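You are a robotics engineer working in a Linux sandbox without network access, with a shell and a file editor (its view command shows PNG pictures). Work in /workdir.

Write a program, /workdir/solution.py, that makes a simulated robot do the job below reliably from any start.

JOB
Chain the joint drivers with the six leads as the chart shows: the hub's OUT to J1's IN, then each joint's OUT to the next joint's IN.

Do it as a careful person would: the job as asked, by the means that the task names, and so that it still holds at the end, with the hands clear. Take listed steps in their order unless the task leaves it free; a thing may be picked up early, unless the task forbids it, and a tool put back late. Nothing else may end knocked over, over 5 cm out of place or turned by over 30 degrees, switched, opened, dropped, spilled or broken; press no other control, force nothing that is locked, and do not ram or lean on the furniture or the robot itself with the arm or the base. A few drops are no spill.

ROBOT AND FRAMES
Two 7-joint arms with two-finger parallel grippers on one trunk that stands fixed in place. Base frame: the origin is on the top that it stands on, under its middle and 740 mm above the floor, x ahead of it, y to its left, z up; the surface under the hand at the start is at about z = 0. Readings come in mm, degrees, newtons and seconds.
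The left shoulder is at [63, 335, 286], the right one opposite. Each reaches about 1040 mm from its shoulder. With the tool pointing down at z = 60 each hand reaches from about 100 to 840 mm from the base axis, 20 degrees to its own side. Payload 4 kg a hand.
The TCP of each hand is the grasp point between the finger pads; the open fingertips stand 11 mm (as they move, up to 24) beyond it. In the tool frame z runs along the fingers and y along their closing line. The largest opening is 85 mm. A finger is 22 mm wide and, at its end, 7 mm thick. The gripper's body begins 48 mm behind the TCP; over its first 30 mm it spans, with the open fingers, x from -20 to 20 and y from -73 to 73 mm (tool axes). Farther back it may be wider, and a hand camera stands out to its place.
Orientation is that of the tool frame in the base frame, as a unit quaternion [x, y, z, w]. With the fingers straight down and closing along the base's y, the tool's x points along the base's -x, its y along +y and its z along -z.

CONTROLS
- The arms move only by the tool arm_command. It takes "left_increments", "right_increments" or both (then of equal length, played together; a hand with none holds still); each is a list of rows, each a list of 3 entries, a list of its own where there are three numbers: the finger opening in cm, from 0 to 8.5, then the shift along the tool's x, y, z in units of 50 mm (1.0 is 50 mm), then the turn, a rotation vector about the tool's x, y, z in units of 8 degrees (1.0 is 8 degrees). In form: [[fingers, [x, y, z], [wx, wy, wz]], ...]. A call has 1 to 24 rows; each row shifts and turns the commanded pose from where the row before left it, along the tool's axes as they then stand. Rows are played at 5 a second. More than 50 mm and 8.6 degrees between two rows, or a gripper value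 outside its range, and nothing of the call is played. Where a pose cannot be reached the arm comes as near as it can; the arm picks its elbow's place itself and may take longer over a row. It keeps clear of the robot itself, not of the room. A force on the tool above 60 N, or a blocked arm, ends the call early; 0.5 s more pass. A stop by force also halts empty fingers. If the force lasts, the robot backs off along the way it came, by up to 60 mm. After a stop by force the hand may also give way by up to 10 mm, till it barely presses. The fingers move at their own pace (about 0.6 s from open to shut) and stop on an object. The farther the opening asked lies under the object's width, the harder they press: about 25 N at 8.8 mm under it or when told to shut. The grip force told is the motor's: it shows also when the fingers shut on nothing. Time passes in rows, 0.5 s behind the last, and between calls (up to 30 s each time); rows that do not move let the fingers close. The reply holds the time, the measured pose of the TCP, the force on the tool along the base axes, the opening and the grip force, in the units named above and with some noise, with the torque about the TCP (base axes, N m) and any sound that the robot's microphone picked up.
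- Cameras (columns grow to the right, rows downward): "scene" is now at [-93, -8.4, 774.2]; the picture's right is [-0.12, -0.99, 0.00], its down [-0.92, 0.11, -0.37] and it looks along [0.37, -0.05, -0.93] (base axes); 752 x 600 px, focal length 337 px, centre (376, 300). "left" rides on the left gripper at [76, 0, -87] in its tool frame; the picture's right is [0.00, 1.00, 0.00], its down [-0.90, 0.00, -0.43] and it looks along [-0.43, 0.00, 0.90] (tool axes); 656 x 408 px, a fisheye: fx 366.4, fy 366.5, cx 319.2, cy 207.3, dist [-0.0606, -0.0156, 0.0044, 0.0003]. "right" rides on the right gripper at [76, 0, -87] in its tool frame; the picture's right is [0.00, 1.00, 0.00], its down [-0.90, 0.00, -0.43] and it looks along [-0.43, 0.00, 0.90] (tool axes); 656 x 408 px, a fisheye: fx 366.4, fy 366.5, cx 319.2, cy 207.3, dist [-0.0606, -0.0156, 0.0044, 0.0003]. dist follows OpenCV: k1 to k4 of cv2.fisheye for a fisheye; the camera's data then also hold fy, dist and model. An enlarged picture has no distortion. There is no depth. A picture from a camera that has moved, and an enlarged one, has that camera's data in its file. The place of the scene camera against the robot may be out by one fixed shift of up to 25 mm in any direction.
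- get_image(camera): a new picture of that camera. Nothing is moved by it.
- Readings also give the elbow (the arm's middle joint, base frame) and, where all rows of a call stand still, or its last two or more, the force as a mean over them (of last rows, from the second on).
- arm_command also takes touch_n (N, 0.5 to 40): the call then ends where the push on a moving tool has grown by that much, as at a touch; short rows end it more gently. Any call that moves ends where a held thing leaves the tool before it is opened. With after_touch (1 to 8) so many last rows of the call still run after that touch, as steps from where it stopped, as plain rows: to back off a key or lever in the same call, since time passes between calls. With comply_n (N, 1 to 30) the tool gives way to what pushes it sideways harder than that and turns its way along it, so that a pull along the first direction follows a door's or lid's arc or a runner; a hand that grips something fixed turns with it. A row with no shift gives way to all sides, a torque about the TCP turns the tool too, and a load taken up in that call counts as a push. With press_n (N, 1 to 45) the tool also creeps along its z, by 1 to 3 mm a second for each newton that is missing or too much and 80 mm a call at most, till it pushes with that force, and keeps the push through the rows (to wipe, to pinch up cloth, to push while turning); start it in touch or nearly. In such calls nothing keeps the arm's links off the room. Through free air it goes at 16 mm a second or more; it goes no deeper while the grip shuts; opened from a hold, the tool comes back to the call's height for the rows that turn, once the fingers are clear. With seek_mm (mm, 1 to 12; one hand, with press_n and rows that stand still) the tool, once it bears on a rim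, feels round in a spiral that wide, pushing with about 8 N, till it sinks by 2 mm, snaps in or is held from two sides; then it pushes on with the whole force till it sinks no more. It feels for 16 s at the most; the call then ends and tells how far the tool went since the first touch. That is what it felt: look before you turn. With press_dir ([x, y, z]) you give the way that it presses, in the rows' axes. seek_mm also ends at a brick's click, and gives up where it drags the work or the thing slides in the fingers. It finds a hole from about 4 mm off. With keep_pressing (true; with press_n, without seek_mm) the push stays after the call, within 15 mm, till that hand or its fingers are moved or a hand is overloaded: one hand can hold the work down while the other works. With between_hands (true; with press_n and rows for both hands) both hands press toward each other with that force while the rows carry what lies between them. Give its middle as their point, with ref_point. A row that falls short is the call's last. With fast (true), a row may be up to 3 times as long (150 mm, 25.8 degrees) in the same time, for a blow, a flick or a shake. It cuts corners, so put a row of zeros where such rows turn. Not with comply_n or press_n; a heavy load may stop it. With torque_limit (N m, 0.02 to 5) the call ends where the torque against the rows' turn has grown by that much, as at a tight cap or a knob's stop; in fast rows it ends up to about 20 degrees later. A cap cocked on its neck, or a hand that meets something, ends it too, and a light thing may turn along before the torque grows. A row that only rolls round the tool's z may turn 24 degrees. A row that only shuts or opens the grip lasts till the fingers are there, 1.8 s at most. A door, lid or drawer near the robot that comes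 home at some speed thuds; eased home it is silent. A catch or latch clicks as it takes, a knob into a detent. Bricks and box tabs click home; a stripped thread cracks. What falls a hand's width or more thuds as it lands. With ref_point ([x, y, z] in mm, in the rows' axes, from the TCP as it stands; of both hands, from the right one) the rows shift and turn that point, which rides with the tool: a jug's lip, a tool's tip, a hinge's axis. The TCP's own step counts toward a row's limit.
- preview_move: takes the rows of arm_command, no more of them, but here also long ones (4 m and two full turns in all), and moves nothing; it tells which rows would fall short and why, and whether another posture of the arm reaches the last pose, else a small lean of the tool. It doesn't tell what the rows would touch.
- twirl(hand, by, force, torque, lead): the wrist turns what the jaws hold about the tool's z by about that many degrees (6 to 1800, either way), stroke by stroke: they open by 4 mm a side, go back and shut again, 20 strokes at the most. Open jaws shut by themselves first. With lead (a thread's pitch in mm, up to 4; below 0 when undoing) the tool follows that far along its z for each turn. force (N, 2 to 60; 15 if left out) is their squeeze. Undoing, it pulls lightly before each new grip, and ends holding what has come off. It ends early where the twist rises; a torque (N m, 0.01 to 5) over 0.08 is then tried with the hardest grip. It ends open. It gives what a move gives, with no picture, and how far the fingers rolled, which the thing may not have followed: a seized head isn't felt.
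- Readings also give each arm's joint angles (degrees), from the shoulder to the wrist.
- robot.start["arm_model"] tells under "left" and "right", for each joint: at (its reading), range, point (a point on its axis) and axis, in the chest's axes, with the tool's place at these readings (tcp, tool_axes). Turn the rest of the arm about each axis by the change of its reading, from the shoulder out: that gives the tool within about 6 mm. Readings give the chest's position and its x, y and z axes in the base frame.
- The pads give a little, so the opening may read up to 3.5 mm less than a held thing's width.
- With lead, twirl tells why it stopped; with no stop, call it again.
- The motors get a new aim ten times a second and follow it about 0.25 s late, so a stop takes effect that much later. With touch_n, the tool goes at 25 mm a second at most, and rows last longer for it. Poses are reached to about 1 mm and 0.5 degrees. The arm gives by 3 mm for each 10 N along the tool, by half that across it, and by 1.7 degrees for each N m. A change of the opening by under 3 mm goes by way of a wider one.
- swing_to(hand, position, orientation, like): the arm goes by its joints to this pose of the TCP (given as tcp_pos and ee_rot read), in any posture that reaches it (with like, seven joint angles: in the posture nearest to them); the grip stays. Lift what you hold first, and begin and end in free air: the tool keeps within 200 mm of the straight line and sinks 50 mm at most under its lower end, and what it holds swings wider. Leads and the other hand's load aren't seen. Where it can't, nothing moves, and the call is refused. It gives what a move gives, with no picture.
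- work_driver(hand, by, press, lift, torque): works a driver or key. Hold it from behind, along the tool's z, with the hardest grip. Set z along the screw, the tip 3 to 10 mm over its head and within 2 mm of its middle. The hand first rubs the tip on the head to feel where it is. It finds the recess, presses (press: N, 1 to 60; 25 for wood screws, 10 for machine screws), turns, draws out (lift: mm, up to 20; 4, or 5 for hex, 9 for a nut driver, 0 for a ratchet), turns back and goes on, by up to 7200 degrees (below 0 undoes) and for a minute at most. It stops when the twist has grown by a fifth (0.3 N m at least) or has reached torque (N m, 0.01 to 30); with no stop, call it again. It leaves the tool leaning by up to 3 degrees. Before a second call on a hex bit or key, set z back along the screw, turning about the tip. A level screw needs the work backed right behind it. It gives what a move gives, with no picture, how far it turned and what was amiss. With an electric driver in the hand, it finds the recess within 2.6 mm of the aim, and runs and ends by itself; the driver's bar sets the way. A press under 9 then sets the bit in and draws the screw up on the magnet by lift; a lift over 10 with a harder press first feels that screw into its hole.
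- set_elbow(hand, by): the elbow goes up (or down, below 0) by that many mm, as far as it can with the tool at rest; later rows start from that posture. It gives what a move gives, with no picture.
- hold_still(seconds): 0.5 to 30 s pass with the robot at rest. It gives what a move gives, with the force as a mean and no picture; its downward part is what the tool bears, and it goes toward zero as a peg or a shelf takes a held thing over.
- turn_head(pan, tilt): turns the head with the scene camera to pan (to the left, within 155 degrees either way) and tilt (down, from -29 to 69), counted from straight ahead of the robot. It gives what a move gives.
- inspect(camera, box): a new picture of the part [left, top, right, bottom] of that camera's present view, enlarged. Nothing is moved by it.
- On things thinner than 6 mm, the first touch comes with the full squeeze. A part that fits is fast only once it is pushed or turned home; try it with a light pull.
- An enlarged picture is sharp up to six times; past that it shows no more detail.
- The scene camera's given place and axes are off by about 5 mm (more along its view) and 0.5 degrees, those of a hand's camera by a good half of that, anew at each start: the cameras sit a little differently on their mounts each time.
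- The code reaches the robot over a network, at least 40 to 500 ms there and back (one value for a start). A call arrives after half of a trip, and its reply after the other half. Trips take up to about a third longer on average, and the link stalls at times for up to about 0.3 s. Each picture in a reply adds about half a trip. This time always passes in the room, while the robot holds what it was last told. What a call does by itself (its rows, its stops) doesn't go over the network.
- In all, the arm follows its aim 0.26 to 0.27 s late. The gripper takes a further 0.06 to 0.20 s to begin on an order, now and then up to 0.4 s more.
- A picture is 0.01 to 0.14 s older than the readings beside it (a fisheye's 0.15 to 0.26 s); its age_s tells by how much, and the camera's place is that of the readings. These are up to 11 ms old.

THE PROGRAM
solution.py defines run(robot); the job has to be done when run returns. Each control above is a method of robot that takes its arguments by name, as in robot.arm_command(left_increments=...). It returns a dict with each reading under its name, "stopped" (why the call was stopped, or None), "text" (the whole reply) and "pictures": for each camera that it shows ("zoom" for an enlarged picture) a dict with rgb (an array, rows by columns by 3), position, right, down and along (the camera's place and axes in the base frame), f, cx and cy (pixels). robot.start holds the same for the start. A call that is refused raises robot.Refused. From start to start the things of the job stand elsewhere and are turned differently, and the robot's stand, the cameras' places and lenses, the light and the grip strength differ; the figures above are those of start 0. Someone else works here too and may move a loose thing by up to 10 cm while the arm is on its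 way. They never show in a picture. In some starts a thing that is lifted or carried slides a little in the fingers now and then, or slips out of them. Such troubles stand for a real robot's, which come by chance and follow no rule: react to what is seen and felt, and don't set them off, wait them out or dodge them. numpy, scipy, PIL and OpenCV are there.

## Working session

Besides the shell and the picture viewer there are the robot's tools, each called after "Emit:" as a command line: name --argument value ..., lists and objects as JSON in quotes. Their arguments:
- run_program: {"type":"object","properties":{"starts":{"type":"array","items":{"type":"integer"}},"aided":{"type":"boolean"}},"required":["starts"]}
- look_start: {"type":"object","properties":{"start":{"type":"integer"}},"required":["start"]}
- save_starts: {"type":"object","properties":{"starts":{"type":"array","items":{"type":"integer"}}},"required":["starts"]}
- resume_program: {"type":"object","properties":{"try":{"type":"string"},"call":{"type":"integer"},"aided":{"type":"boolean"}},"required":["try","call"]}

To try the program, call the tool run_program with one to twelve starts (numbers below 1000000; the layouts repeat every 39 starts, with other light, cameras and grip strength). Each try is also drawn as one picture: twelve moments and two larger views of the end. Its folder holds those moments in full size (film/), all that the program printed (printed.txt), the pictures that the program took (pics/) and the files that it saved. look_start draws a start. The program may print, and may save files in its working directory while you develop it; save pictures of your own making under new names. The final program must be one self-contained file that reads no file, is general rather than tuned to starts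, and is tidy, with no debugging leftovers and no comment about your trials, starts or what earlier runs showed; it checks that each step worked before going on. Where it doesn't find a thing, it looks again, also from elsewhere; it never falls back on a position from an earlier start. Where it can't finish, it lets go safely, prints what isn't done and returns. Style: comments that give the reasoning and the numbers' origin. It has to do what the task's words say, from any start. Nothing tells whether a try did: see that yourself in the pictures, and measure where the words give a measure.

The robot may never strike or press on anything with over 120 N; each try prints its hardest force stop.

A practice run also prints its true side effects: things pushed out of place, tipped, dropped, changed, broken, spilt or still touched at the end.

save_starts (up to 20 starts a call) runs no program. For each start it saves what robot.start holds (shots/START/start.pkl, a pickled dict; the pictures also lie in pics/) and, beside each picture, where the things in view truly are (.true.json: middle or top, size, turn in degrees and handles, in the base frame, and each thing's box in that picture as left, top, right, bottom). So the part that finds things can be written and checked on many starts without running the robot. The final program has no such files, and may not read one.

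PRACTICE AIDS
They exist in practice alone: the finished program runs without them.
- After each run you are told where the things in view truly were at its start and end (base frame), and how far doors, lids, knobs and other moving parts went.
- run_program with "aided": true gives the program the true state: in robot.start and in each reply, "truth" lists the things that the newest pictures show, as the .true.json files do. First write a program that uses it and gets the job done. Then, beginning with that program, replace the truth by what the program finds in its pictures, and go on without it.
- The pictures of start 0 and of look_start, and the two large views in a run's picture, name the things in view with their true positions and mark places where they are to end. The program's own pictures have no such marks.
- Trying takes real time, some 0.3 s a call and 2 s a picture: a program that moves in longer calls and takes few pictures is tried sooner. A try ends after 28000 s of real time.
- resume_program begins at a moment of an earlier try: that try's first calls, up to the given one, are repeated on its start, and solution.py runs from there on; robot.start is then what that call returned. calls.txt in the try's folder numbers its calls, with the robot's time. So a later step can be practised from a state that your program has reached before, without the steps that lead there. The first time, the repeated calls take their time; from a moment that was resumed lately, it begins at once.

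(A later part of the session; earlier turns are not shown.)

View /workdir/tmp/m.png

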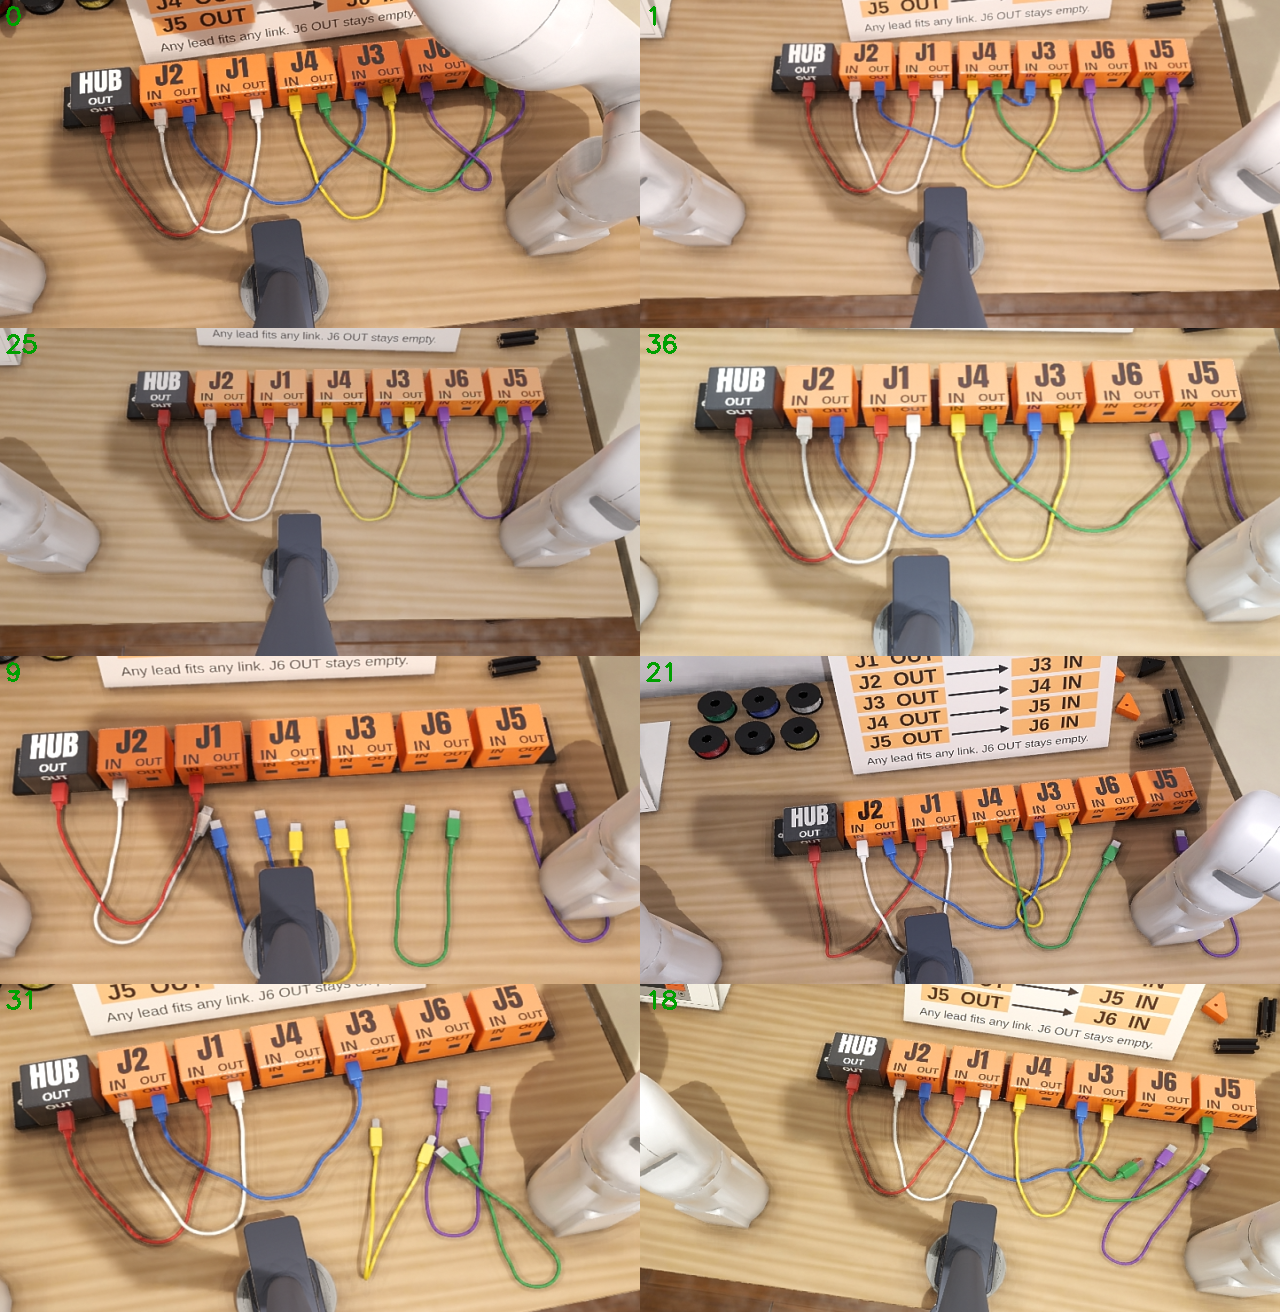

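```bash
cd /workdir && ls && wc -l src/* && cat build.sh && cat src/p1_head.py && cat src/p2_see.py
```

```text
build.sh
cam.py
ends.py
lg.sh
lib0.py
lib1.py
main.py
mo.py
pics
runs
shots
sm.py
solution.py
src
start0
tmp
   77 src/dev.py
   93 src/p1_head.py
  447 src/p2_see.py
  247 src/p3_arm.py
  462 src/p4_job.py
 1326 total
#!/bin/bash
cd /workdir
cat src/p1_head.py src/p2_see.py src/p3_arm.py src/p4_job.py > main.py
if [ "$1" = final ]; then cp main.py solution.py; else
(cat main.py; echo; echo "DEV_TRACE='plug_in locate plan pick insert put_down proud push_home measure_row slide_out look_closely'.split(); DEV_LIMIT=${LIMIT:-850}"; cat src/dev.py; [ -n "$1" ] && cat $1) > solution.py; fi
python3 -c "compile(open('solution.py').read(),'s','exec')"
"""Chain the joint drivers: HUB OUT to J1 IN, then each joint's OUT to the next one's IN.

The scene camera reads the labels on the boxes. The hand cameras measure the sockets and
the plugs. Each plug is gripped from above, carried over the leads that are already in,
and pushed into its socket until it snaps. Lengths are in mm, angles in degrees, and
places in the base frame, whose z = 0 is the bench.
"""
from collections import namedtuple

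import cv2
import numpy as np
from scipy.optimize import linear_sum_assignment
from scipy.spatial.transform import Rotation

# The chart, top to bottom. A socket is (box, port).
BOXES = ["HUB", "J1", "J2", "J3", "J4", "J5", "J6"]
LINKS = [((a, "OUT"), (b, "IN")) for a, b in zip(BOXES, BOXES[1:])]

# The boxes, as measured in the hand cameras' pictures. IN lies left of a driver's middle
# and OUT right of it; the hub's one socket is in its middle.
BOX_PITCH, BOX_TOP = 86.0, 68.0
SOCKET_Z, SOCKET_ASIDE = 40.0, 18.0
SOCKET_SIZE = (14.0, 11.0)
LABEL_BEHIND_FACE = 42.0

# A plug, measured likewise. Its origin is the middle of the body's front, which meets the
# box when the plug is home. x points out through the metal nose. Each part is
# (rear x, front x, rear half width, front half width, rear half height, front half height).
NOSE = (0.0, 12.0, 6.0, 6.0, 4.5, 4.5)
BODY = (-24.0, 0.0, 7.4, 7.4, 6.2, 6.2)
BOOT = (-34.0, -24.0, 2.8, 4.4, 2.0, 3.0)
TAIL = (-42.0, -34.0, 2.0, 2.0, 1.0, 1.0)
LYING_Z = 6.7

# The gripper: half a finger's width, how far the tips stand beyond the TCP when the fingers
# are nearly shut, and where the camera sees the seam between the shut pads end.
PAD_HALF, TIP, SEAM_END = 11.0, 23.5, 21.5

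# The head's mast stands on the origin: a round foot, a flat bracket that juts out over the
# bench (two opposite corners), and the pole. The arms stand on round feet too.
FOOT_RADIUS, MAST_RADIUS = 50.0, 28.0
BRACKET = ((-30.0, -34.0, 88.0), (76.0, 34.0, 107.0))
FEET = ((0.0, 0.0, 0.0), (60.0, 330.0, 0.0), (60.0, -330.0, 0.0))

# Colours as (log red/green, log blue/green), less the same for the bench's wood, which
# takes out brightness and colour cast. Each runs from its palest look to its deepest.
COLOURS = {
    "wood": ((-0.01, 0.02), (0.14, -0.11)),
    "orange": ((0.33, -0.35), (1.00, -1.20)),
    "red": ((0.38, 0.20), (1.30, 0.10)),
    "white": ((-0.12, 0.20), (-0.24, 0.36)),
    "blue": ((-0.42, 0.58), (-0.85, 1.10)),
    "yellow": ((-0.10, -0.30), (-0.05, -1.30)),
    "green": ((-0.45, -0.03), (-1.20, -0.45)),
    "purple": ((0.10, 0.65), (0.40, 1.20)),
}
LEADS = [name for name in COLOURS if name not in ("wood", "orange")]

# The print on the boxes' tops, 2 mm to a character: HUB, J, and the digits 1 to 6.
FONT = """
###..###.###..###.#######. .....###. .###. ..#####.. .#####.. ...#####. ########. ..####..
###..###.###..###.######## .....###. ####. .#######. #######. ..######. ########. .######.
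###..###.###..###.###..### .....###. ####. .#######. ######## ..######. ########. ########
###..###.###..###.###..### .....###. ####. ####.#### ###..### ..######. ###...... ###..###
###..###.###..###.###..### .....###. ####. ####.#### ##...### ..######. ###...... ###..##.
###..###.###..###.###..### .....###. .###. ####.#### ....#### .#######. #######.. ###.....
########.###..###.#######. .....###. .###. .....###. ...####. .###.###. ########. ######..
########.###..###.######.. .....###. .###. .....###. ...####. .##..###. ####.###. #######.
########.###..###.#######. .....###. .###. ....####. ...##### .##..###. .#...###. ########
###..###.###..###.###..### ###..###. .###. ...####.. ....#### ###..###. .....###. ###..###
###..###.###..###.###..### ###..###. .###. ...###... ###..### ###..###. ###..###. ###..###
###..###.###..###.###..### ###..###. .###. ..###.... ###..### ######### ###..###. ###..###
###..###.###..###.###..### ###..###. .###. .####.... ###..### ######### ###..###. ###..###
###..###.########.######## ########. .###. .####.... ######## ######### ########. ########
###..###.########.######## .#######. .###. ######### #######. .....###. ########. #######.
###..###..######..#######. .######.. .###. ######### .######. .....###. .######.. .######.
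"""

Plug = namedtuple("Plug", "colour x y z heading score")


def turn(axis, degrees):
    return Rotation.from_euler(axis, degrees, degrees=True).as_matrix()


def wrap(degrees):
    return (degrees + 180.0) % 360.0 - 180.0


def place(plug):
    return np.array([plug.x, plug.y, plug.z])


# ---------------------------------------------------------------------------- seeing

class Picture:
    """One picture with its camera; shift corrects the camera's given place."""

    def __init__(self, data, shift=(0.0, 0.0, 0.0)):
        self.data = data
        self.rgb = np.asarray(data["rgb"])
        self.eye = np.asarray(data["position"], float) + shift
        self.axes = np.array([data["right"], data["down"], data["along"]], float)

    def pixel(self, points):
        d = self.data
        x, y, z = np.moveaxis((np.asarray(points, float) - self.eye) @ self.axes.T, -1, 0)
        if d.get("dist") is None:
            scale = 1.0 / np.maximum(z, 1e-6)
        else:
            radius = np.maximum(np.hypot(x, y), 1e-9)
            angle = np.minimum(np.arctan2(radius, z), 1.3)
            scale = angle * np.polyval([*d["dist"][::-1], 1.0], angle ** 2) / radius
        return np.stack([d["cx"] + d["f"] * x * scale,
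                         d["cy"] + (d.get("fy") or d["f"]) * y * scale], -1)

    def sample(self, points):
        """The colours at a grid of points, and which of the points the picture shows."""
        uv = self.pixel(points).astype(np.float32)
        rgb = cv2.remap(self.rgb, uv[..., 0], uv[..., 1], cv2.INTER_LINEAR)
        height, width = self.rgb.shape[:2]
        seen = (uv >= 1).all(-1) & (uv[..., 0] < width - 2) & (uv[..., 1] < height - 2)
        return rgb.astype(np.float32), seen & rgb.any(-1)


class Plan:
    """A picture redrawn from straight above on a level plane: ahead is up, left is left."""

    def __init__(self, picture, middle, size, step, yaw=0.0):
        self.eye, self.step = picture.eye, step
        self.ahead, self.left = turn("z", yaw).T[:2]
        self.corner = np.asarray(middle, float) + (size[0] * self.ahead + size[1] * self.left) / 2
        rows, columns = np.mgrid[:int(size[0] / step) + 1, :int(size[1] / step) + 1]
        self.points = self.point(columns, rows)
        self.rgb, self.seen = picture.sample(self.points)

    def point(self, column, row):
        return self.corner - self.step * (np.multiply.outer(row, self.ahead)
                                          + np.multiply.outer(column, self.left))

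    def cell(self, points):
        """Where points at any height show in the plan, as (column, row)."""
        rays = np.asarray(points, float) - self.eye
        on_plane = self.eye + rays * ((self.corner[2] - self.eye[2]) / rays[..., 2:])
        return (self.corner - on_plane) @ np.array([self.left, self.ahead]).T / self.step

    def hide(self, points):
        """Leave out what lies within the outline of these points."""
        mask = np.zeros(self.seen.shape, np.uint8)
        cv2.fillConvexPoly(mask, cv2.convexHull(self.cell(points).round().astype(np.int32)), 1)
        self.seen &= mask == 0


def tint(rgb):
    """Two colour ratios and the brightness, as logarithms; the 6 calms the grain in the dark."""
    log = np.log(rgb + 6.0)
    return np.stack([log[..., 0] - log[..., 1], log[..., 2] - log[..., 1], log.mean(-1)], -1)


def wood_tint(picture, row):
    """The tint of the bench, which fills most of the strip in front of the boxes."""
    plan = Plan(picture, row.point(-120.0, 0.0, 0.0), (200, 700), 3.0, row.yaw)
    values = tint(plan.rgb[plan.seen])
    brownish = (values[:, 0] > 0.05) & (values[:, 0] < 0.4) & (values[:, 1] < -0.08)
    return np.median(values[brownish] if brownish.sum() > 50 else values, axis=0)


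def colour_shares(rgb, seen, wood):
    """For each colour, how surely each sample shows it (0 to 1)."""
    values = (tint(rgb) - wood).astype(np.float32)
    distances = []
    for pale, deep in np.array(list(COLOURS.values()), np.float32):
        offset, span = values[..., :2] - pale, deep - pale
        along = np.clip(offset @ span / (span @ span), 0, 1)
        distances.append(((offset - along[..., None] * span) ** 2).sum(-1))
    weights = np.exp((np.min(distances, axis=0) - distances) / (2 * 0.07 ** 2))
    shares = dict(zip(COLOURS, weights / weights.sum(0) * seen))
    # The fingers, the mast and the hub are as colourless as the white lead, but far darker.
    shares["white"] = shares["white"] * np.clip((values[..., 2] + 0.7) / 0.3, 0, 1)
    return shares


class Row:
    """The row of boxes: the middle of its front on the bench, its yaw, its labels from the left."""

    def __init__(self, middle, yaw, labels):
        self.middle, self.yaw, self.labels = np.array([*middle[:2], 0.0]), yaw, labels

    def point(self, ahead, left, z):
        return self.middle + turn("z", self.yaw) @ [ahead, left, z]

    def local(self, point):
        return (np.asarray(point) - self.middle) @ turn("z", self.yaw)

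    def aside(self, socket):
        box, port = socket
        offset = 0.0 if box == "HUB" else SOCKET_ASIDE if port == "IN" else -SOCKET_ASIDE
        return (3 - self.labels.index(box)) * BOX_PITCH + offset

    def seated(self, socket, colour=None):
        """A plug as it sits when it is home in this socket."""
        return Plug(colour, *self.point(0.0, self.aside(socket), SOCKET_Z), self.yaw, 1.0)


def label_templates():
    lines = [line.split() for line in FONT.strip().splitlines()]
    hub, letter, *digits = [np.array([[c == "#" for c in line] for line in glyph], np.float32)
                            for glyph in zip(*lines)]
    # The hub's print is light on dark, the drivers' is dark on orange.
    images = [hub] + [1 - np.hstack([letter, digit]) for digit in digits]
    templates = []
    for image in images:
        margin = 30 - image.shape[1]
        image = np.pad(np.kron(image, np.ones((2, 2), np.float32)), ((1, 1), (margin, margin)),
                       constant_values=float(image is not hub))
        templates.append(cv2.GaussianBlur(image, (0, 0), 1.0))
    return templates


def read_row(picture):
    """Find the seven labels in a scene picture. Returns a rough Row, or None."""
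    templates = label_templates()
    for yaw in (0, 8, -8, 16, -16, 24, -24):
        plan = Plan(picture, (320.0, -50.0, BOX_TOP), (400, 1100), 1.0, yaw)
        red = plan.rgb[..., 0] * plan.seen
        matches = np.array([cv2.matchTemplate(red, t, cv2.TM_CCOEFF_NORMED) for t in templates])
        best, spots, scores = matches.max(0), [], []
        for _ in BOXES:
            r, c = np.unravel_index(best.argmax(), best.shape)
            spots.append(plan.point(c + 29.5, r + 16.5))
            scores.append(matches[:, max(r - 3, 0):r + 4, max(c - 5, 0):c + 6].max((1, 2)))
            best[max(r - 30, 0):r + 31, max(c - 55, 0):c + 56] = -1
        order = np.argsort(-np.array(spots) @ plan.left)
        spots, scores = np.array(spots)[order], np.array(scores)[order]
        # Each label occurs once, which settles look-alikes such as 5 and 6.
        slots, names = linear_sum_assignment(-scores)
        stride, middle = np.polyfit(3 - np.arange(7), spots, 1)
        astray = spots - middle - np.outer(3 - np.arange(7), stride)
        if (scores[slots, names].min() > 0.6 and np.abs(astray).max() < 6
                and abs(np.linalg.norm(stride) - BOX_PITCH) < 6):
            yaw = np.degrees(np.arctan2(-stride[0], stride[1]))
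            return Row(middle - LABEL_BEHIND_FACE * turn("z", yaw)[:, 0], yaw,
                       [BOXES[n] for n in names])
    return None


def mount_error(picture, tcp, axes):
    """How far a hand camera really is from its given place, in tool axes, or None.

    The shut fingers show as two grey strips with a dark seam 2 mm wide between them.
    The seam's end is a known point of the tool, so what it seems to be off is the camera's.
    """
    y, z = np.meshgrid(np.arange(-16, 16, 0.1), SEAM_END + np.arange(-28, 20, 0.1))
    rgb, _ = picture.sample(tcp + np.stack([np.full_like(y, PAD_HALF), y, z], -1) @ axes.T)
    light = tint(rgb)[..., 2]
    strip = cv2.blur(light, (41, 1))
    contrast = np.minimum(np.roll(strip, 31, 1), np.roll(strip, -31, 1)) - cv2.blur(light, (19, 1))
    column = 55 + contrast[:200, 55:-55].mean(0).argmax()
    level = np.median(contrast[:200, column])
    if level < 0.2:
        return None
    end = np.cumsum(np.clip(contrast[:, column], 0, level) - level / 2).argmax()
    error = np.array([0.0, -y[0, column], SEAM_END - z[end, 0]])
    # One point tells nothing about a shift along the line of sight.
    sight = np.array([PAD_HALF, 0.0, SEAM_END]) - (picture.eye - tcp) @ axes
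    return error - sight * (error @ sight) / (sight @ sight)


def find_sockets(picture, row):
    """The drivers' sockets in a picture taken from above the row, as {socket: place}.

    They show as dark rectangles on orange. The whole pattern is first slid over the
    picture, since the rough row may be 35 mm out; then each rectangle is centred.
    """
    here = row.local(picture.eye)
    plan = Plan(picture, row.point(0.0, here[1], SOCKET_Z), (120, 340), 0.25, row.yaw)
    light = np.log(plan.rgb[..., 0] + 6.0)
    slope = -here[0] / (here[2] - SOCKET_Z)
    size = (np.array([SOCKET_SIZE[0], SOCKET_SIZE[1] * slope]) / plan.step).astype(int) | 1
    inside = cv2.blur(light, tuple(size))
    sides = [np.roll(cv2.blur(light, box), sign * shift, axis) for sign in (-1, 1)
             for box, shift, axis in (((9, size[1]), size[0] // 2 + 8, 1), ((size[0], 5), size[1] // 2 + 5, 0))]
    darker = np.clip(np.min(sides, axis=0) - inside, 0, 1.5) * plan.seen
    sockets = [(box, port) for box in BOXES[1:] for port in ("IN", "OUT")
               if abs(row.aside((box, port)) - here[1]) < 120]
    if len(sockets) < 2:
        return {}
    cells = [plan.cell(place(row.seated(s))).round().astype(int) for s in sockets]
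    reach, wide = int(40 / plan.step), cv2.dilate(darker, np.ones((9, 9)))
    votes = sum(wide[r - reach:r + reach + 1, c - reach:c + reach + 1] for c, r in cells)
    slide = np.array(np.unravel_index(votes.argmax(), votes.shape))[::-1] - reach
    found = {}
    for socket, (c, r) in zip(sockets, cells + slide):
        patch = darker[r - 14:r + 15, c - 14:c + 15]
        if patch.max() > 0.3:
            rows, columns = np.nonzero(patch > 0.85 * patch.max())
            found[socket] = plan.point(c - 14 + columns.mean(), r - 14 + rows.mean())
    return found


def fit_row(row, sightings):
    """The row laid through (socket, place) pairs, or None if they are too few or disagree."""
    for _ in range(3):
        if len(sightings) < 4:
            return None
        asides = np.array([row.aside(socket) for socket, _ in sightings])
        places = np.array([point[:2] for _, point in sightings])
        stride = np.polyfit(asides, places, 1)[0]
        stride /= np.linalg.norm(stride)
        middles = places - np.outer(asides, stride)
        astray = np.linalg.norm(middles - np.median(middles, axis=0), axis=1)
        if astray.max() < 2.5:
            return Row(middles.mean(0), np.degrees(np.arctan2(-stride[0], stride[1])), row.labels)
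        sightings = [s for s, miss in zip(sightings, astray) if miss < astray.max()]
    return None


def corners(part):
    rear, front, rear_w, front_w, rear_h, front_h = part
    return np.array([(x, side * w, up * h) for x, w, h in ((rear, rear_w, rear_h), (front, front_w, front_h))
                     for side in (-1, 1) for up in (-1, 1)])


def on_plug(plug, points):
    """Points given in the plug's axes, in the base frame."""
    c, s = np.cos(np.radians(plug.heading)), np.sin(np.radians(plug.heading))
    return np.asarray(points, float) @ [[c, s, 0], [-s, c, 0], [0, 0, 1]] + place(plug)


def drawn_out(plug, mm):
    x, y, _ = on_plug(plug, [-mm, 0.0, 0.0])
    return plug._replace(x=x, y=y)


def body_middle(plug):
    return on_plug(plug, [-12.0, 0.0, 0.0])


def gap(plug, other):
    return float(np.linalg.norm((body_middle(plug) - body_middle(other))[:2]))


class PlugFinder:
    """Lays the outline of a plug, as the camera would see it, over the colours of a plan."""

    PARTS = np.array([corners(part) for part in (NOSE, BODY, BOOT, TAIL)])
    HALO = corners((-24.0, 4.0, 12.5, 12.5, 6.5, 6.5))

    def __init__(self, plan, wood):
        self.plan = plan
        self.shares = colour_shares(plan.rgb, plan.seen, wood)

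    def outline(self, plug, shapes):
        """Masks of the shapes in a window round the plug, and that window."""
        cells = self.plan.cell(on_plug(plug, shapes))
        limit = self.plan.seen.shape[::-1]
        low = np.clip(np.floor(cells.min((0, 1))).astype(int) - 1, 0, np.subtract(limit, 1))
        high = np.clip(np.ceil(cells.max((0, 1))).astype(int) + 2, low + 1, limit)
        masks = []
        for shape in cells:
            # Drawn three times as fine and shrunk, so that the fit moves by less than a cell.
            fine = np.zeros(3 * (high - low)[::-1], np.uint8)
            hull = cv2.convexHull(np.round((shape - low) * 48 + 16).astype(np.int32))
            cv2.fillConvexPoly(fine, hull, 255, shift=4)
            masks.append(cv2.resize(fine, tuple(high - low), interpolation=cv2.INTER_AREA)
                         .astype(np.float32) / 255)
        return masks, np.s_[low[1]:high[1], low[0]:high[0]]

    def evidence(self, plug):
        """Square mm that speak for this pose: lead colour on the body, bare metal on the nose."""
        (nose, *rest), window = self.outline(plug, self.PARTS)
        coloured = np.max(rest, axis=0)
        own, wood, metal = (self.shares[name][window] for name in (plug.colour, "wood", "white"))
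        nose_fit = metal - wood - (own if plug.colour != "white" else 0)
        total = (coloured * (own - wood)).sum() + 0.7 * (nose * (1 - coloured) * nose_fit).sum()
        return total * self.plan.step ** 2

    def refine(self, plug, finest):
        """Nudge the plug forward, sideways and round its middle while the evidence grows."""
        best, stride = self.evidence(plug), 2.0
        while stride >= finest:
            moved = False
            for forward, left, swing in ((1, 0, 0), (0, 1, 0), (0, 0, 1)):
                for size in (stride, -stride):
                    # 3 degrees round the body's middle, 12 mm back, are 0.63 mm at the origin.
                    x, y, _ = on_plug(plug, [forward * size, (left + 0.63 * swing) * size, 0])
                    trial = plug._replace(x=x, y=y, heading=wrap(plug.heading + 3 * swing * size))
                    value = self.evidence(trial)
                    if value > best:
                        plug, best, moved = trial, value, True
                        break
            if not moved:
                stride /= 2
        return plug

    def rate(self, plug):
        """The plug with its score: 1 if its colour fills body and boot and the bench surrounds it."""
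        (nose, body, boot, _, halo), window = self.outline(plug, np.vstack([self.PARTS, [self.HALO]]))
        own, wood = self.shares[plug.colour][window], self.shares["wood"][window]
        others = sum(self.shares[name][window] for name in LEADS if name != plug.colour)

        def mean(mask, values):
            return (mask * values).sum() / max(mask.sum(), 1.0)

        # A cable across the body hides a quarter of it at most, so most of it has to show the colour.
        rim = halo * (1 - np.max([nose, body, boot], axis=0))
        return plug._replace(score=float(
            mean(body, own) * (1 + mean(body, others)) - mean(rim, 1 - wood - others)
            - 0.25 * mean(nose * (1 - body), wood) - 0.3 * mean(boot * (1 - body), 1 - own - others)))

    def find(self, colour, finest=0.5):
        """All plugs of this colour that lie on the plan's plane, the surest first."""
        plan, own = self.plan, self.shares[colour]
        # A body fills a 12 mm square, which no cable does, but not a 40 mm one.
        small, large = (cv2.blur(own, (int(mm / plan.step) | 1,) * 2) for mm in (12, 40))
        thick = np.where(large < 0.62, small, 0)
        found = []
        for _ in range(10):
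            r, c = np.unravel_index(thick.argmax(), thick.shape)
            if thick[r, c] < 0.55:
                break
            cv2.circle(thick, (int(c), int(r)), int(14 / plan.step), 0, -1)
            guesses = [Plug(colour, *(plan.point(c, r) + ahead * turn("z", heading)[:, 0]), heading, 0.0)
                       for heading in range(-180, 180, 20) for ahead in (6, 12, 18)]
            # The two ends look much alike, above all on the white plug, so both ways round are fitted.
            first = max(guesses, key=self.evidence)
            second = max((g for g in guesses if abs(wrap(g.heading - first.heading)) > 120), key=self.evidence)
            found.append(self.rate(max((self.refine(g, finest) for g in (first, second)), key=self.evidence)))
        plugs = []
        for plug in sorted(found, key=lambda p: -p.score):
            if plug.score > 0.45 and all(gap(plug, other) > 14 for other in plugs):
                plugs.append(plug)
        return plugs

    def proud(self, home):
        """How far a plug stands out from its home in a socket, or None if it isn't there."""
        def fit(mm):
            masks, window = self.outline(drawn_out(home, mm), self.PARTS[1:3])
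            mask = np.max(masks, axis=0)
            return (mask * self.shares[home.colour][window]).sum() / mask.sum()

        out = max(np.arange(-3, 14, 0.5), key=fit)
        return float(out) if fit(out) > 0.55 else None

    def follow(self, plug):
        """Follow the cable from a plug's boot. Returns its course, 5 mm to a step, and where it shows."""
        own = self.shares[plug.colour]
        # Where another lead lies over it, it most likely runs on beneath that one.
        either = own + 0.3 * sum(self.shares[name] for name in LEADS if name != plug.colour)
        course, shows, heading = [on_plug(plug, [-30.0, 0.0, 2.0 - LYING_Z])], [False], plug.heading
        bends = np.arange(-40, 41, 4)
        while len(course) < 26:
            ways = -np.array([turn("z", heading + bend)[:, 0] for bend in bends])
            cells = self.plan.cell(course[-1] + np.arange(3, 14)[:, None, None] * ways).astype(np.float32)
            values = cv2.remap(either, cells[..., 0], cells[..., 1], cv2.INTER_LINEAR).mean(0)
            best = (cv2.blur(values, (1, 5)).ravel() - np.abs(bends) / 400).argmax()
            if values[best] < 0.15:
                break
            heading += bends[best]
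            course.append(course[-1] + 5 * ways[best])
            shows.append(values[best] > 0.55)
        return np.array(course), shows


class Clutter:
    """What lies round one plug, apart from that plug and its own stretch of cable.

    The cable of a lead that is plugged in hangs up to 42 mm over the bench. Caught between the
    fingers it hooks on the pads and tears its plug out, so it counts for much more than a loose one.
    """

    def __init__(self, finder, plug, spans):
        self.finder, self.plug, plan = finder, plug, finder.plan
        self.course, self.shows = finder.follow(plug)
        # The plug's outline is taken 2 mm wide all round, for its blurred edge.
        swollen = np.array([corners(np.add(part, (-2, 2, 2, 2, 0, 0))) for part in (NOSE, BODY, BOOT)])
        parts, window = finder.outline(plug, swollen)
        nose, itself = np.zeros((2, *plan.seen.shape), np.uint8)
        nose[window], itself[window] = parts[0] > 0.5, np.max(parts, axis=0) > 0.5
        cv2.polylines(itself, [plan.cell(self.course).round().astype(np.int32)], False, 1, round(9 / plan.step))

        def wider_than(mm, layer):
            return cv2.morphologyEx(layer.astype(np.uint8), cv2.MORPH_OPEN, np.ones((round(mm / plan.step),) * 2)) > 0

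        self.loose, self.hanging = np.zeros((2, *plan.seen.shape), bool)
        for name in LEADS:
            # The nose is as colourless as the white lead.
            shows = (finder.shares[name] > 0.6) & ((itself if name == plug.colour else nose * (name == "white")) == 0)
            # A colour fringe is thinner than a cable's 4 mm, a patch of glare wider than a plug's 15.
            shows = wider_than(2, shows) & ~wider_than(30, shows)
            low, high = spans.get(name, (0, 0))
            hangs = (plan.points[..., 1] > low) & (plan.points[..., 1] < high)
            self.hanging |= shows & hangs
            self.loose |= shows & ~hangs
        self.plugs = wider_than(9, self.loose | self.hanging)

    def holds(self):
        """(handle, back) for each place to grip: the body, the nose, and the cable every 10 mm.

        On the cable, the handle is where the plug would lie if the cable ran straight on from there.
        """
        holds = [(self.plug, back) for back in (14, 17, 20, 23, 3)]
        for i in range(3, len(self.course) - 2, 2):
            if all(self.shows[i - 1:i + 1]):
                dx, dy, _ = self.course[i - 2] - self.course[i + 2]
                handle = Plug(self.plug.colour, *self.course[i, :2], LYING_Z, np.degrees(np.arctan2(dy, dx)), 0.0)
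                holds.append((drawn_out(handle, -30 - 5 * i), 30 + 5 * i))
        return holds

    def area(self, layer, points):
        """Square mm of a layer that show within the outline of these points."""
        (mask,), window = self.finder.outline(Plug(None, 0.0, 0.0, 0.0, 0.0, 0.0), np.array([points]))
        return float((mask * layer[window]).sum()) * self.finder.plan.step ** 2

    def in_the_way(self, handle, back, pitch=0, goal=None):
        """The cost of what fingers meet that grip this far back and then slide to the goal."""
        def space(half_width, top):
            lean = np.tan(np.radians(pitch))
            box = [(x - back + lean * z, y, z - LYING_Z)
                   for x in (-13, 13) for y in (-half_width, half_width) for z in (4, top)]
            return np.vstack([on_plug(place_, box) for place_ in (handle, goal or handle)])

        # On the body the tips pass over loose cables beside it; on the cable they would pinch them.
        return (min(self.area(self.hanging, space(16, 42)), 80) / 2.5
                + self.area(self.loose, space(7 if back < 25 else 15, 12)) / 8
                + self.area(self.plugs, space(20, 12)) / 10)

    def covers(self, plug, back):
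        """Square mm of other leads that lie over the plug ahead of fingers that grip this far back."""
        box = [(x, y, z) for x in (max(11 - back, BOOT[0]), 12) for y in (-10, 10) for z in (0, 30)]
        flat = np.multiply(box, (1, 0.6, 0.2))
        return self.area(self.hanging, on_plug(plug, box)) + self.area(self.loose, on_plug(plug, flat))

    def crowding(self, spot):
        """The cost of picking the plug up again from this spot."""
        unseen = self.area(~self.finder.plan.seen, on_plug(spot, corners((-34, 12, 12, 12, 0, 0))))
        near = self.area(self.loose | self.hanging, on_plug(spot, corners((-40, 14, 26, 26, 0, 0))))
        return self.in_the_way(spot, 17) + self.covers(spot, 17) / 10 + near / 100 + unseen / 200
```

```bash
cd /workdir && cat src/p3_arm.py
```

```text
# ---------------------------------------------------------------------------- moving

class GaveUp(Exception):
    """The job can't go on; the message says why."""


Pose = namedtuple("Pose", "point yaw pitch")


def tool_axes(pose):
    """Fingers down and closing along y, then leant so that the wrist goes ahead, then yawed."""
    return turn("z", pose.yaw) @ turn("y", pose.pitch) @ np.diag([-1.0, 1.0, -1.0])


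def shifted(pose, by):
    return pose._replace(point=np.add(pose.point, by))


def drawn_back(pose, mm):
    return shifted(pose, -mm * tool_axes(pose)[:, 2])


class Arm:
    """One arm with its gripper and camera.

    Rows count from the commanded pose, not the measured one, so that pose is kept as the aim.
    """

    def __init__(self, job, hand):
        self.job, self.hand = job, hand
        self.side = 1 if hand == "left" else -1
        self.opening = 85.0
        self.camera_error = None
        self.aim = self.point, self.axes
        model = job.robot.start["arm_model"][hand]
        joints = np.array(model["point"], float)
        self.shoulder = joints[1] + job.robot.start["chest position"]
        self.wrist_length = np.linalg.norm(model["tcp"] - joints[5])

    def reading(self, name):
        return np.array(self.job.readings[f"{self.hand}_{name}"], float)

    @property
    def point(self):
        return self.reading("tcp_pos")

    @property
    def axes(self):
        return Rotation.from_quat(self.reading("ee_rot")).as_matrix()

    @property
    def width(self):
        return float(self.reading("grip_width"))

    @property
    def pose(self):
        point, axes = self.aim
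        yaw = np.degrees(np.arctan2(-axes[0, 1], axes[1, 1]))
        along = turn("z", -yaw) @ axes[:, 2]
        return Pose(point, yaw, np.degrees(np.arctan2(-along[0], -along[2])))

    def unwound(self, yaw):
        """The last joint can't pass its stop, which lies a quarter turn toward the other arm."""
        return wrap(yaw - 90 * self.side) + 90 * self.side

    def may_reach(self, pose, margin=0.0):
        """A first sieve, by what the robot's previews allow.

        The elbow's range leaves 250 to 731 mm from shoulder to wrist. The camera has to stay
        80 mm from the axis of the other arm's foot, and the gripper 105 mm.
        """
        wrist, gripper, camera = pose.point + np.array(
            [(0, 0, -self.wrist_length), (0, 0, -100), (76, 0, -87)]) @ tool_axes(pose).T
        foot = np.array([FEET[1][0], -self.side * FEET[1][1]])
        return (250 + margin < np.linalg.norm(wrist - self.shoulder) < 731 - margin
                and np.linalg.norm(camera[:2] - foot) > 80 + margin
                and np.linalg.norm(gripper[:2] - foot) > 105 + margin)

    def steps(self, path, step, swing):
        """Poses along straight lines from the aim through the path, at most so many mm and degrees apart."""
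        for start, goal in zip([self.pose, *path], path):
            a, b = (np.array([*p.point, self.unwound(p.yaw), p.pitch]) for p in (start, goal))
            count = int(max(np.linalg.norm(b[:3] - a[:3]) / step, np.linalg.norm(b[3:] - a[3:]) / swing)) + 1
            for between in np.linspace(a, b, count + 1)[1:]:
                yield Pose(between[:3], *between[3:])

    def rows(self, path, step, swing):
        rows, (point, axes) = [], self.aim
        for pose in self.steps(path, step, swing):
            twist = Rotation.from_matrix(axes.T @ tool_axes(pose)).as_rotvec(degrees=True)
            rows.append([self.opening / 10, ((pose.point - point) @ axes / 50).tolist(), (twist / 8).tolist()])
            point, axes = pose.point, tool_axes(pose)
        return rows

    def still(self, count):
        return [[self.opening / 10, [0.0] * 3, [0.0] * 3]] * count

    def play(self, rows, **options):
        """Play rows, 24 to a call. False if something stopped them."""
        for first in range(0, len(rows), 24):
            if self.job.call("arm_command", **{f"{self.hand}_increments": rows[first:first + 24]},
                             **options)["stopped"]:
                self.aim = self.point, self.axes
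                return False
        return True

    def allows(self, *path):
        """Whether the path is clear of the room, which the robot doesn't know, and within its reach."""
        if not all(is_clear(pose, self.job.row) for pose in self.steps(path, 25, 20)):
            return False
        rows = self.rows(path, 2000, 100)
        return "fall short" not in self.job.robot.preview_move(**{f"{self.hand}_increments": rows})["text"]

    def route(self, *path):
        """The poses to pass on the way to a path, or None if there is no way.

        Close to the mast or the other arm the hand has no room to turn, so it may have to go by the middle.
        """
        middle = (240, self.side * np.clip(self.side * path[0].point[1], -170, 60), 170)
        for way in ([], [self.pose._replace(point=middle), path[0]._replace(point=middle)]):
            if self.allows(*way, *path):
                return way
        return None

    def go(self, *path, step=35, **options):
        """Move through the poses. True if the hand got to the last one."""
        point, axes = np.array(path[-1].point, float), tool_axes(path[-1])

        def arrived():
            # Poses are reached to 1 mm and 0.5 degrees.
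            twist = np.degrees(Rotation.from_matrix(self.axes.T @ axes).magnitude())
            return np.linalg.norm(self.point - point) < 1.8 and twist < 1.2

        for _ in range(2):
            if not self.play(self.rows(path, step, 7) + self.still(1), **options):
                return False
            if arrived() or self.play(self.still(1)) and arrived():
                self.aim = point, axes
                return True
            # The hand isn't just late: the aim has gone astray.
            self.aim, path = (self.point, self.axes), path[-1:]
        return np.linalg.norm(self.point - point) < 4

    def press(self, direction, newtons, seconds, **options):
        """Creep along a direction of the base frame till the hand pushes with this force, then ease off."""
        way = (direction @ self.axes).tolist()
        self.play(self.still(round(5 * seconds)), press_n=newtons, press_dir=way, **options)
        # The arm is springy: at 22 N its aim lies 15 mm beyond the hand, and would stay there.
        self.play(self.still(6), press_n=1.5, press_dir=way)
        self.aim = self.point, self.axes

    def fingers(self, opening):
        self.opening = opening
        self.play(self.still(4))

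    def rise(self, z):
        if self.point[2] < z - 5:
            self.go(shifted(self.pose, [0, 0, z - self.point[2]]))

    def swing(self, pose, like):
        """Change posture in free air. False if the robot refuses."""
        try:
            self.job.call("swing_to", hand=self.hand, position=[float(v) for v in pose.point], like=like,
                          orientation=Rotation.from_matrix(tool_axes(pose)).as_quat().tolist())
        except self.job.robot.Refused:
            return False
        self.aim = self.point, self.axes
        return np.linalg.norm(self.point - pose.point) < 20

    def park(self):
        """Out to the arm's own side, clear of the other arm and of the scene camera's view."""
        # A swing may sink by 50 mm, and the chart is 270 mm tall.
        self.rise(380)
        return any(self.swing(Pose((x, 600 * self.side, 380), 90 * self.side, 0), [-45, 10, 0, 80, 0, 90, 135])
                   for x in (330, 260, 400))

    def unpark(self):
        """In front of the trunk, elbow up."""
        return any(self.swing(Pose((x, 0, 340), 0, 0), [60, 10, 0, 100, 0, 70, 120]) for x in (230, 280))

    def picture(self, around=None, size=120):
        """A picture from the hand's camera, whole or enlarged round a point."""
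        shift = np.zeros(3) if self.camera_error is None else self.axes @ self.camera_error
        picture = Picture(self.job.robot.get_image(camera=self.hand)["pictures"][self.hand], shift)
        return picture if around is None else self.job.enlarge(self.hand, picture, [around], size / 2)

    def calibrate(self):
        self.fingers(0.0)
        error = mount_error(self.picture(self.point + self.axes @ [PAD_HALF, 0, 5]), self.point, self.axes)
        if error is not None and np.linalg.norm(error) < 10:
            self.camera_error = error

    def finger_outlines(self):
        """For each finger, points round its pad and round its links."""
        inner = self.width / 2
        pad = [(x, y, z) for x in (-13, 13) for y in (inner - 2, inner + 16) for z in (TIP + 2, -30)]
        links = [(x, y, z) for x in (-22, 22) for y in (inner - 6, inner + 45) for z in (-13, -50)]
        return [self.point + np.multiply(part, (1, side, 1)) @ self.axes.T
                for part in (pad, links) for side in (-1, 1)]


def hand_points():
    """Points some 10 mm apart on the hand's outline, in tool axes."""
    # Pads, finger links, the gripper's body and the wrist as (half x, half y, z).
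    sections = np.array([(11, 20, TIP), (11, 27, 15), (11, 27, 0), (19.5, 40, -14.5), (20, 60, -48),
                         (45, 60, -78), (45, 45, -130), (48, 48, -200), (48, 48, -360)])
    steps = np.linspace(-1, 1, 7)
    square = np.array([(a, b, 1) for a in steps for b in steps if 1 in (abs(a), abs(b))])
    rings = np.linspace(sections[:-1], sections[1:], 4).reshape(-1, 1, 3) * square
    camera = np.mgrid[50:101:12.5, -28:29:14, -112:-71:20].reshape(3, -1).T
    return np.vstack([rings.reshape(-1, 3), camera])


def is_clear(pose, row, seated=(), outline=hand_points()):
    """Whether the hand there stays off the bench, the mast, the boxes, their plugs and the chart."""
    points = pose.point + outline @ tool_axes(pose).T
    x, y, z = points.T
    ahead, left, _ = row.local(points).T
    low, high = np.array(BRACKET)
    hits = [z < 0.5,
            np.hypot(x, y) < np.where(z < high[2], FOOT_RADIUS, MAST_RADIUS) + 5,
            ((points > low - 5) & (points < high + 5)).all(1),
            (ahead > -0.5) & (ahead < 65) & (np.abs(left) < 325) & (z < BOX_TOP + 2),
            # The chart stands 124 mm behind the boxes' fronts and leans back.
            (ahead > 110 + 0.45 * z) & (z < 290)]
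    beside_plugs = (ahead > TAIL[0]) & (np.abs(z - SOCKET_Z) < 8)
    hits += [beside_plugs & (np.abs(left - row.aside(socket)) < 8) for socket in seated]
    return not np.any(hits)


class Grip(namedtuple("Grip", "back pitch reverse")):
    """A way to hold a plug: how far behind its origin the fingertips close, how far the wrist
    leans toward its nose, and whether the hand's camera is ahead of the fingers."""

    @property
    def on_body(self):
        return 8 < self.back < 25

    def pose(self, plug):
        # Upright tips stop 5 mm over the bench and so pass over a 4 mm cable that lies there.
        # A leaning pad dips with one corner; the boot and the cable itself need lower tips.
        height = max(5.0 if self.back < 25 else 1.5, 2.0 + PAD_HALF * np.sin(np.radians(abs(self.pitch))))
        tips = on_plug(plug, [-self.back, 0.0, height - LYING_Z])
        pose = Pose(tips, plug.heading + 180, -self.pitch) if self.reverse else Pose(tips, plug.heading, self.pitch)
        return drawn_back(pose, TIP)
```

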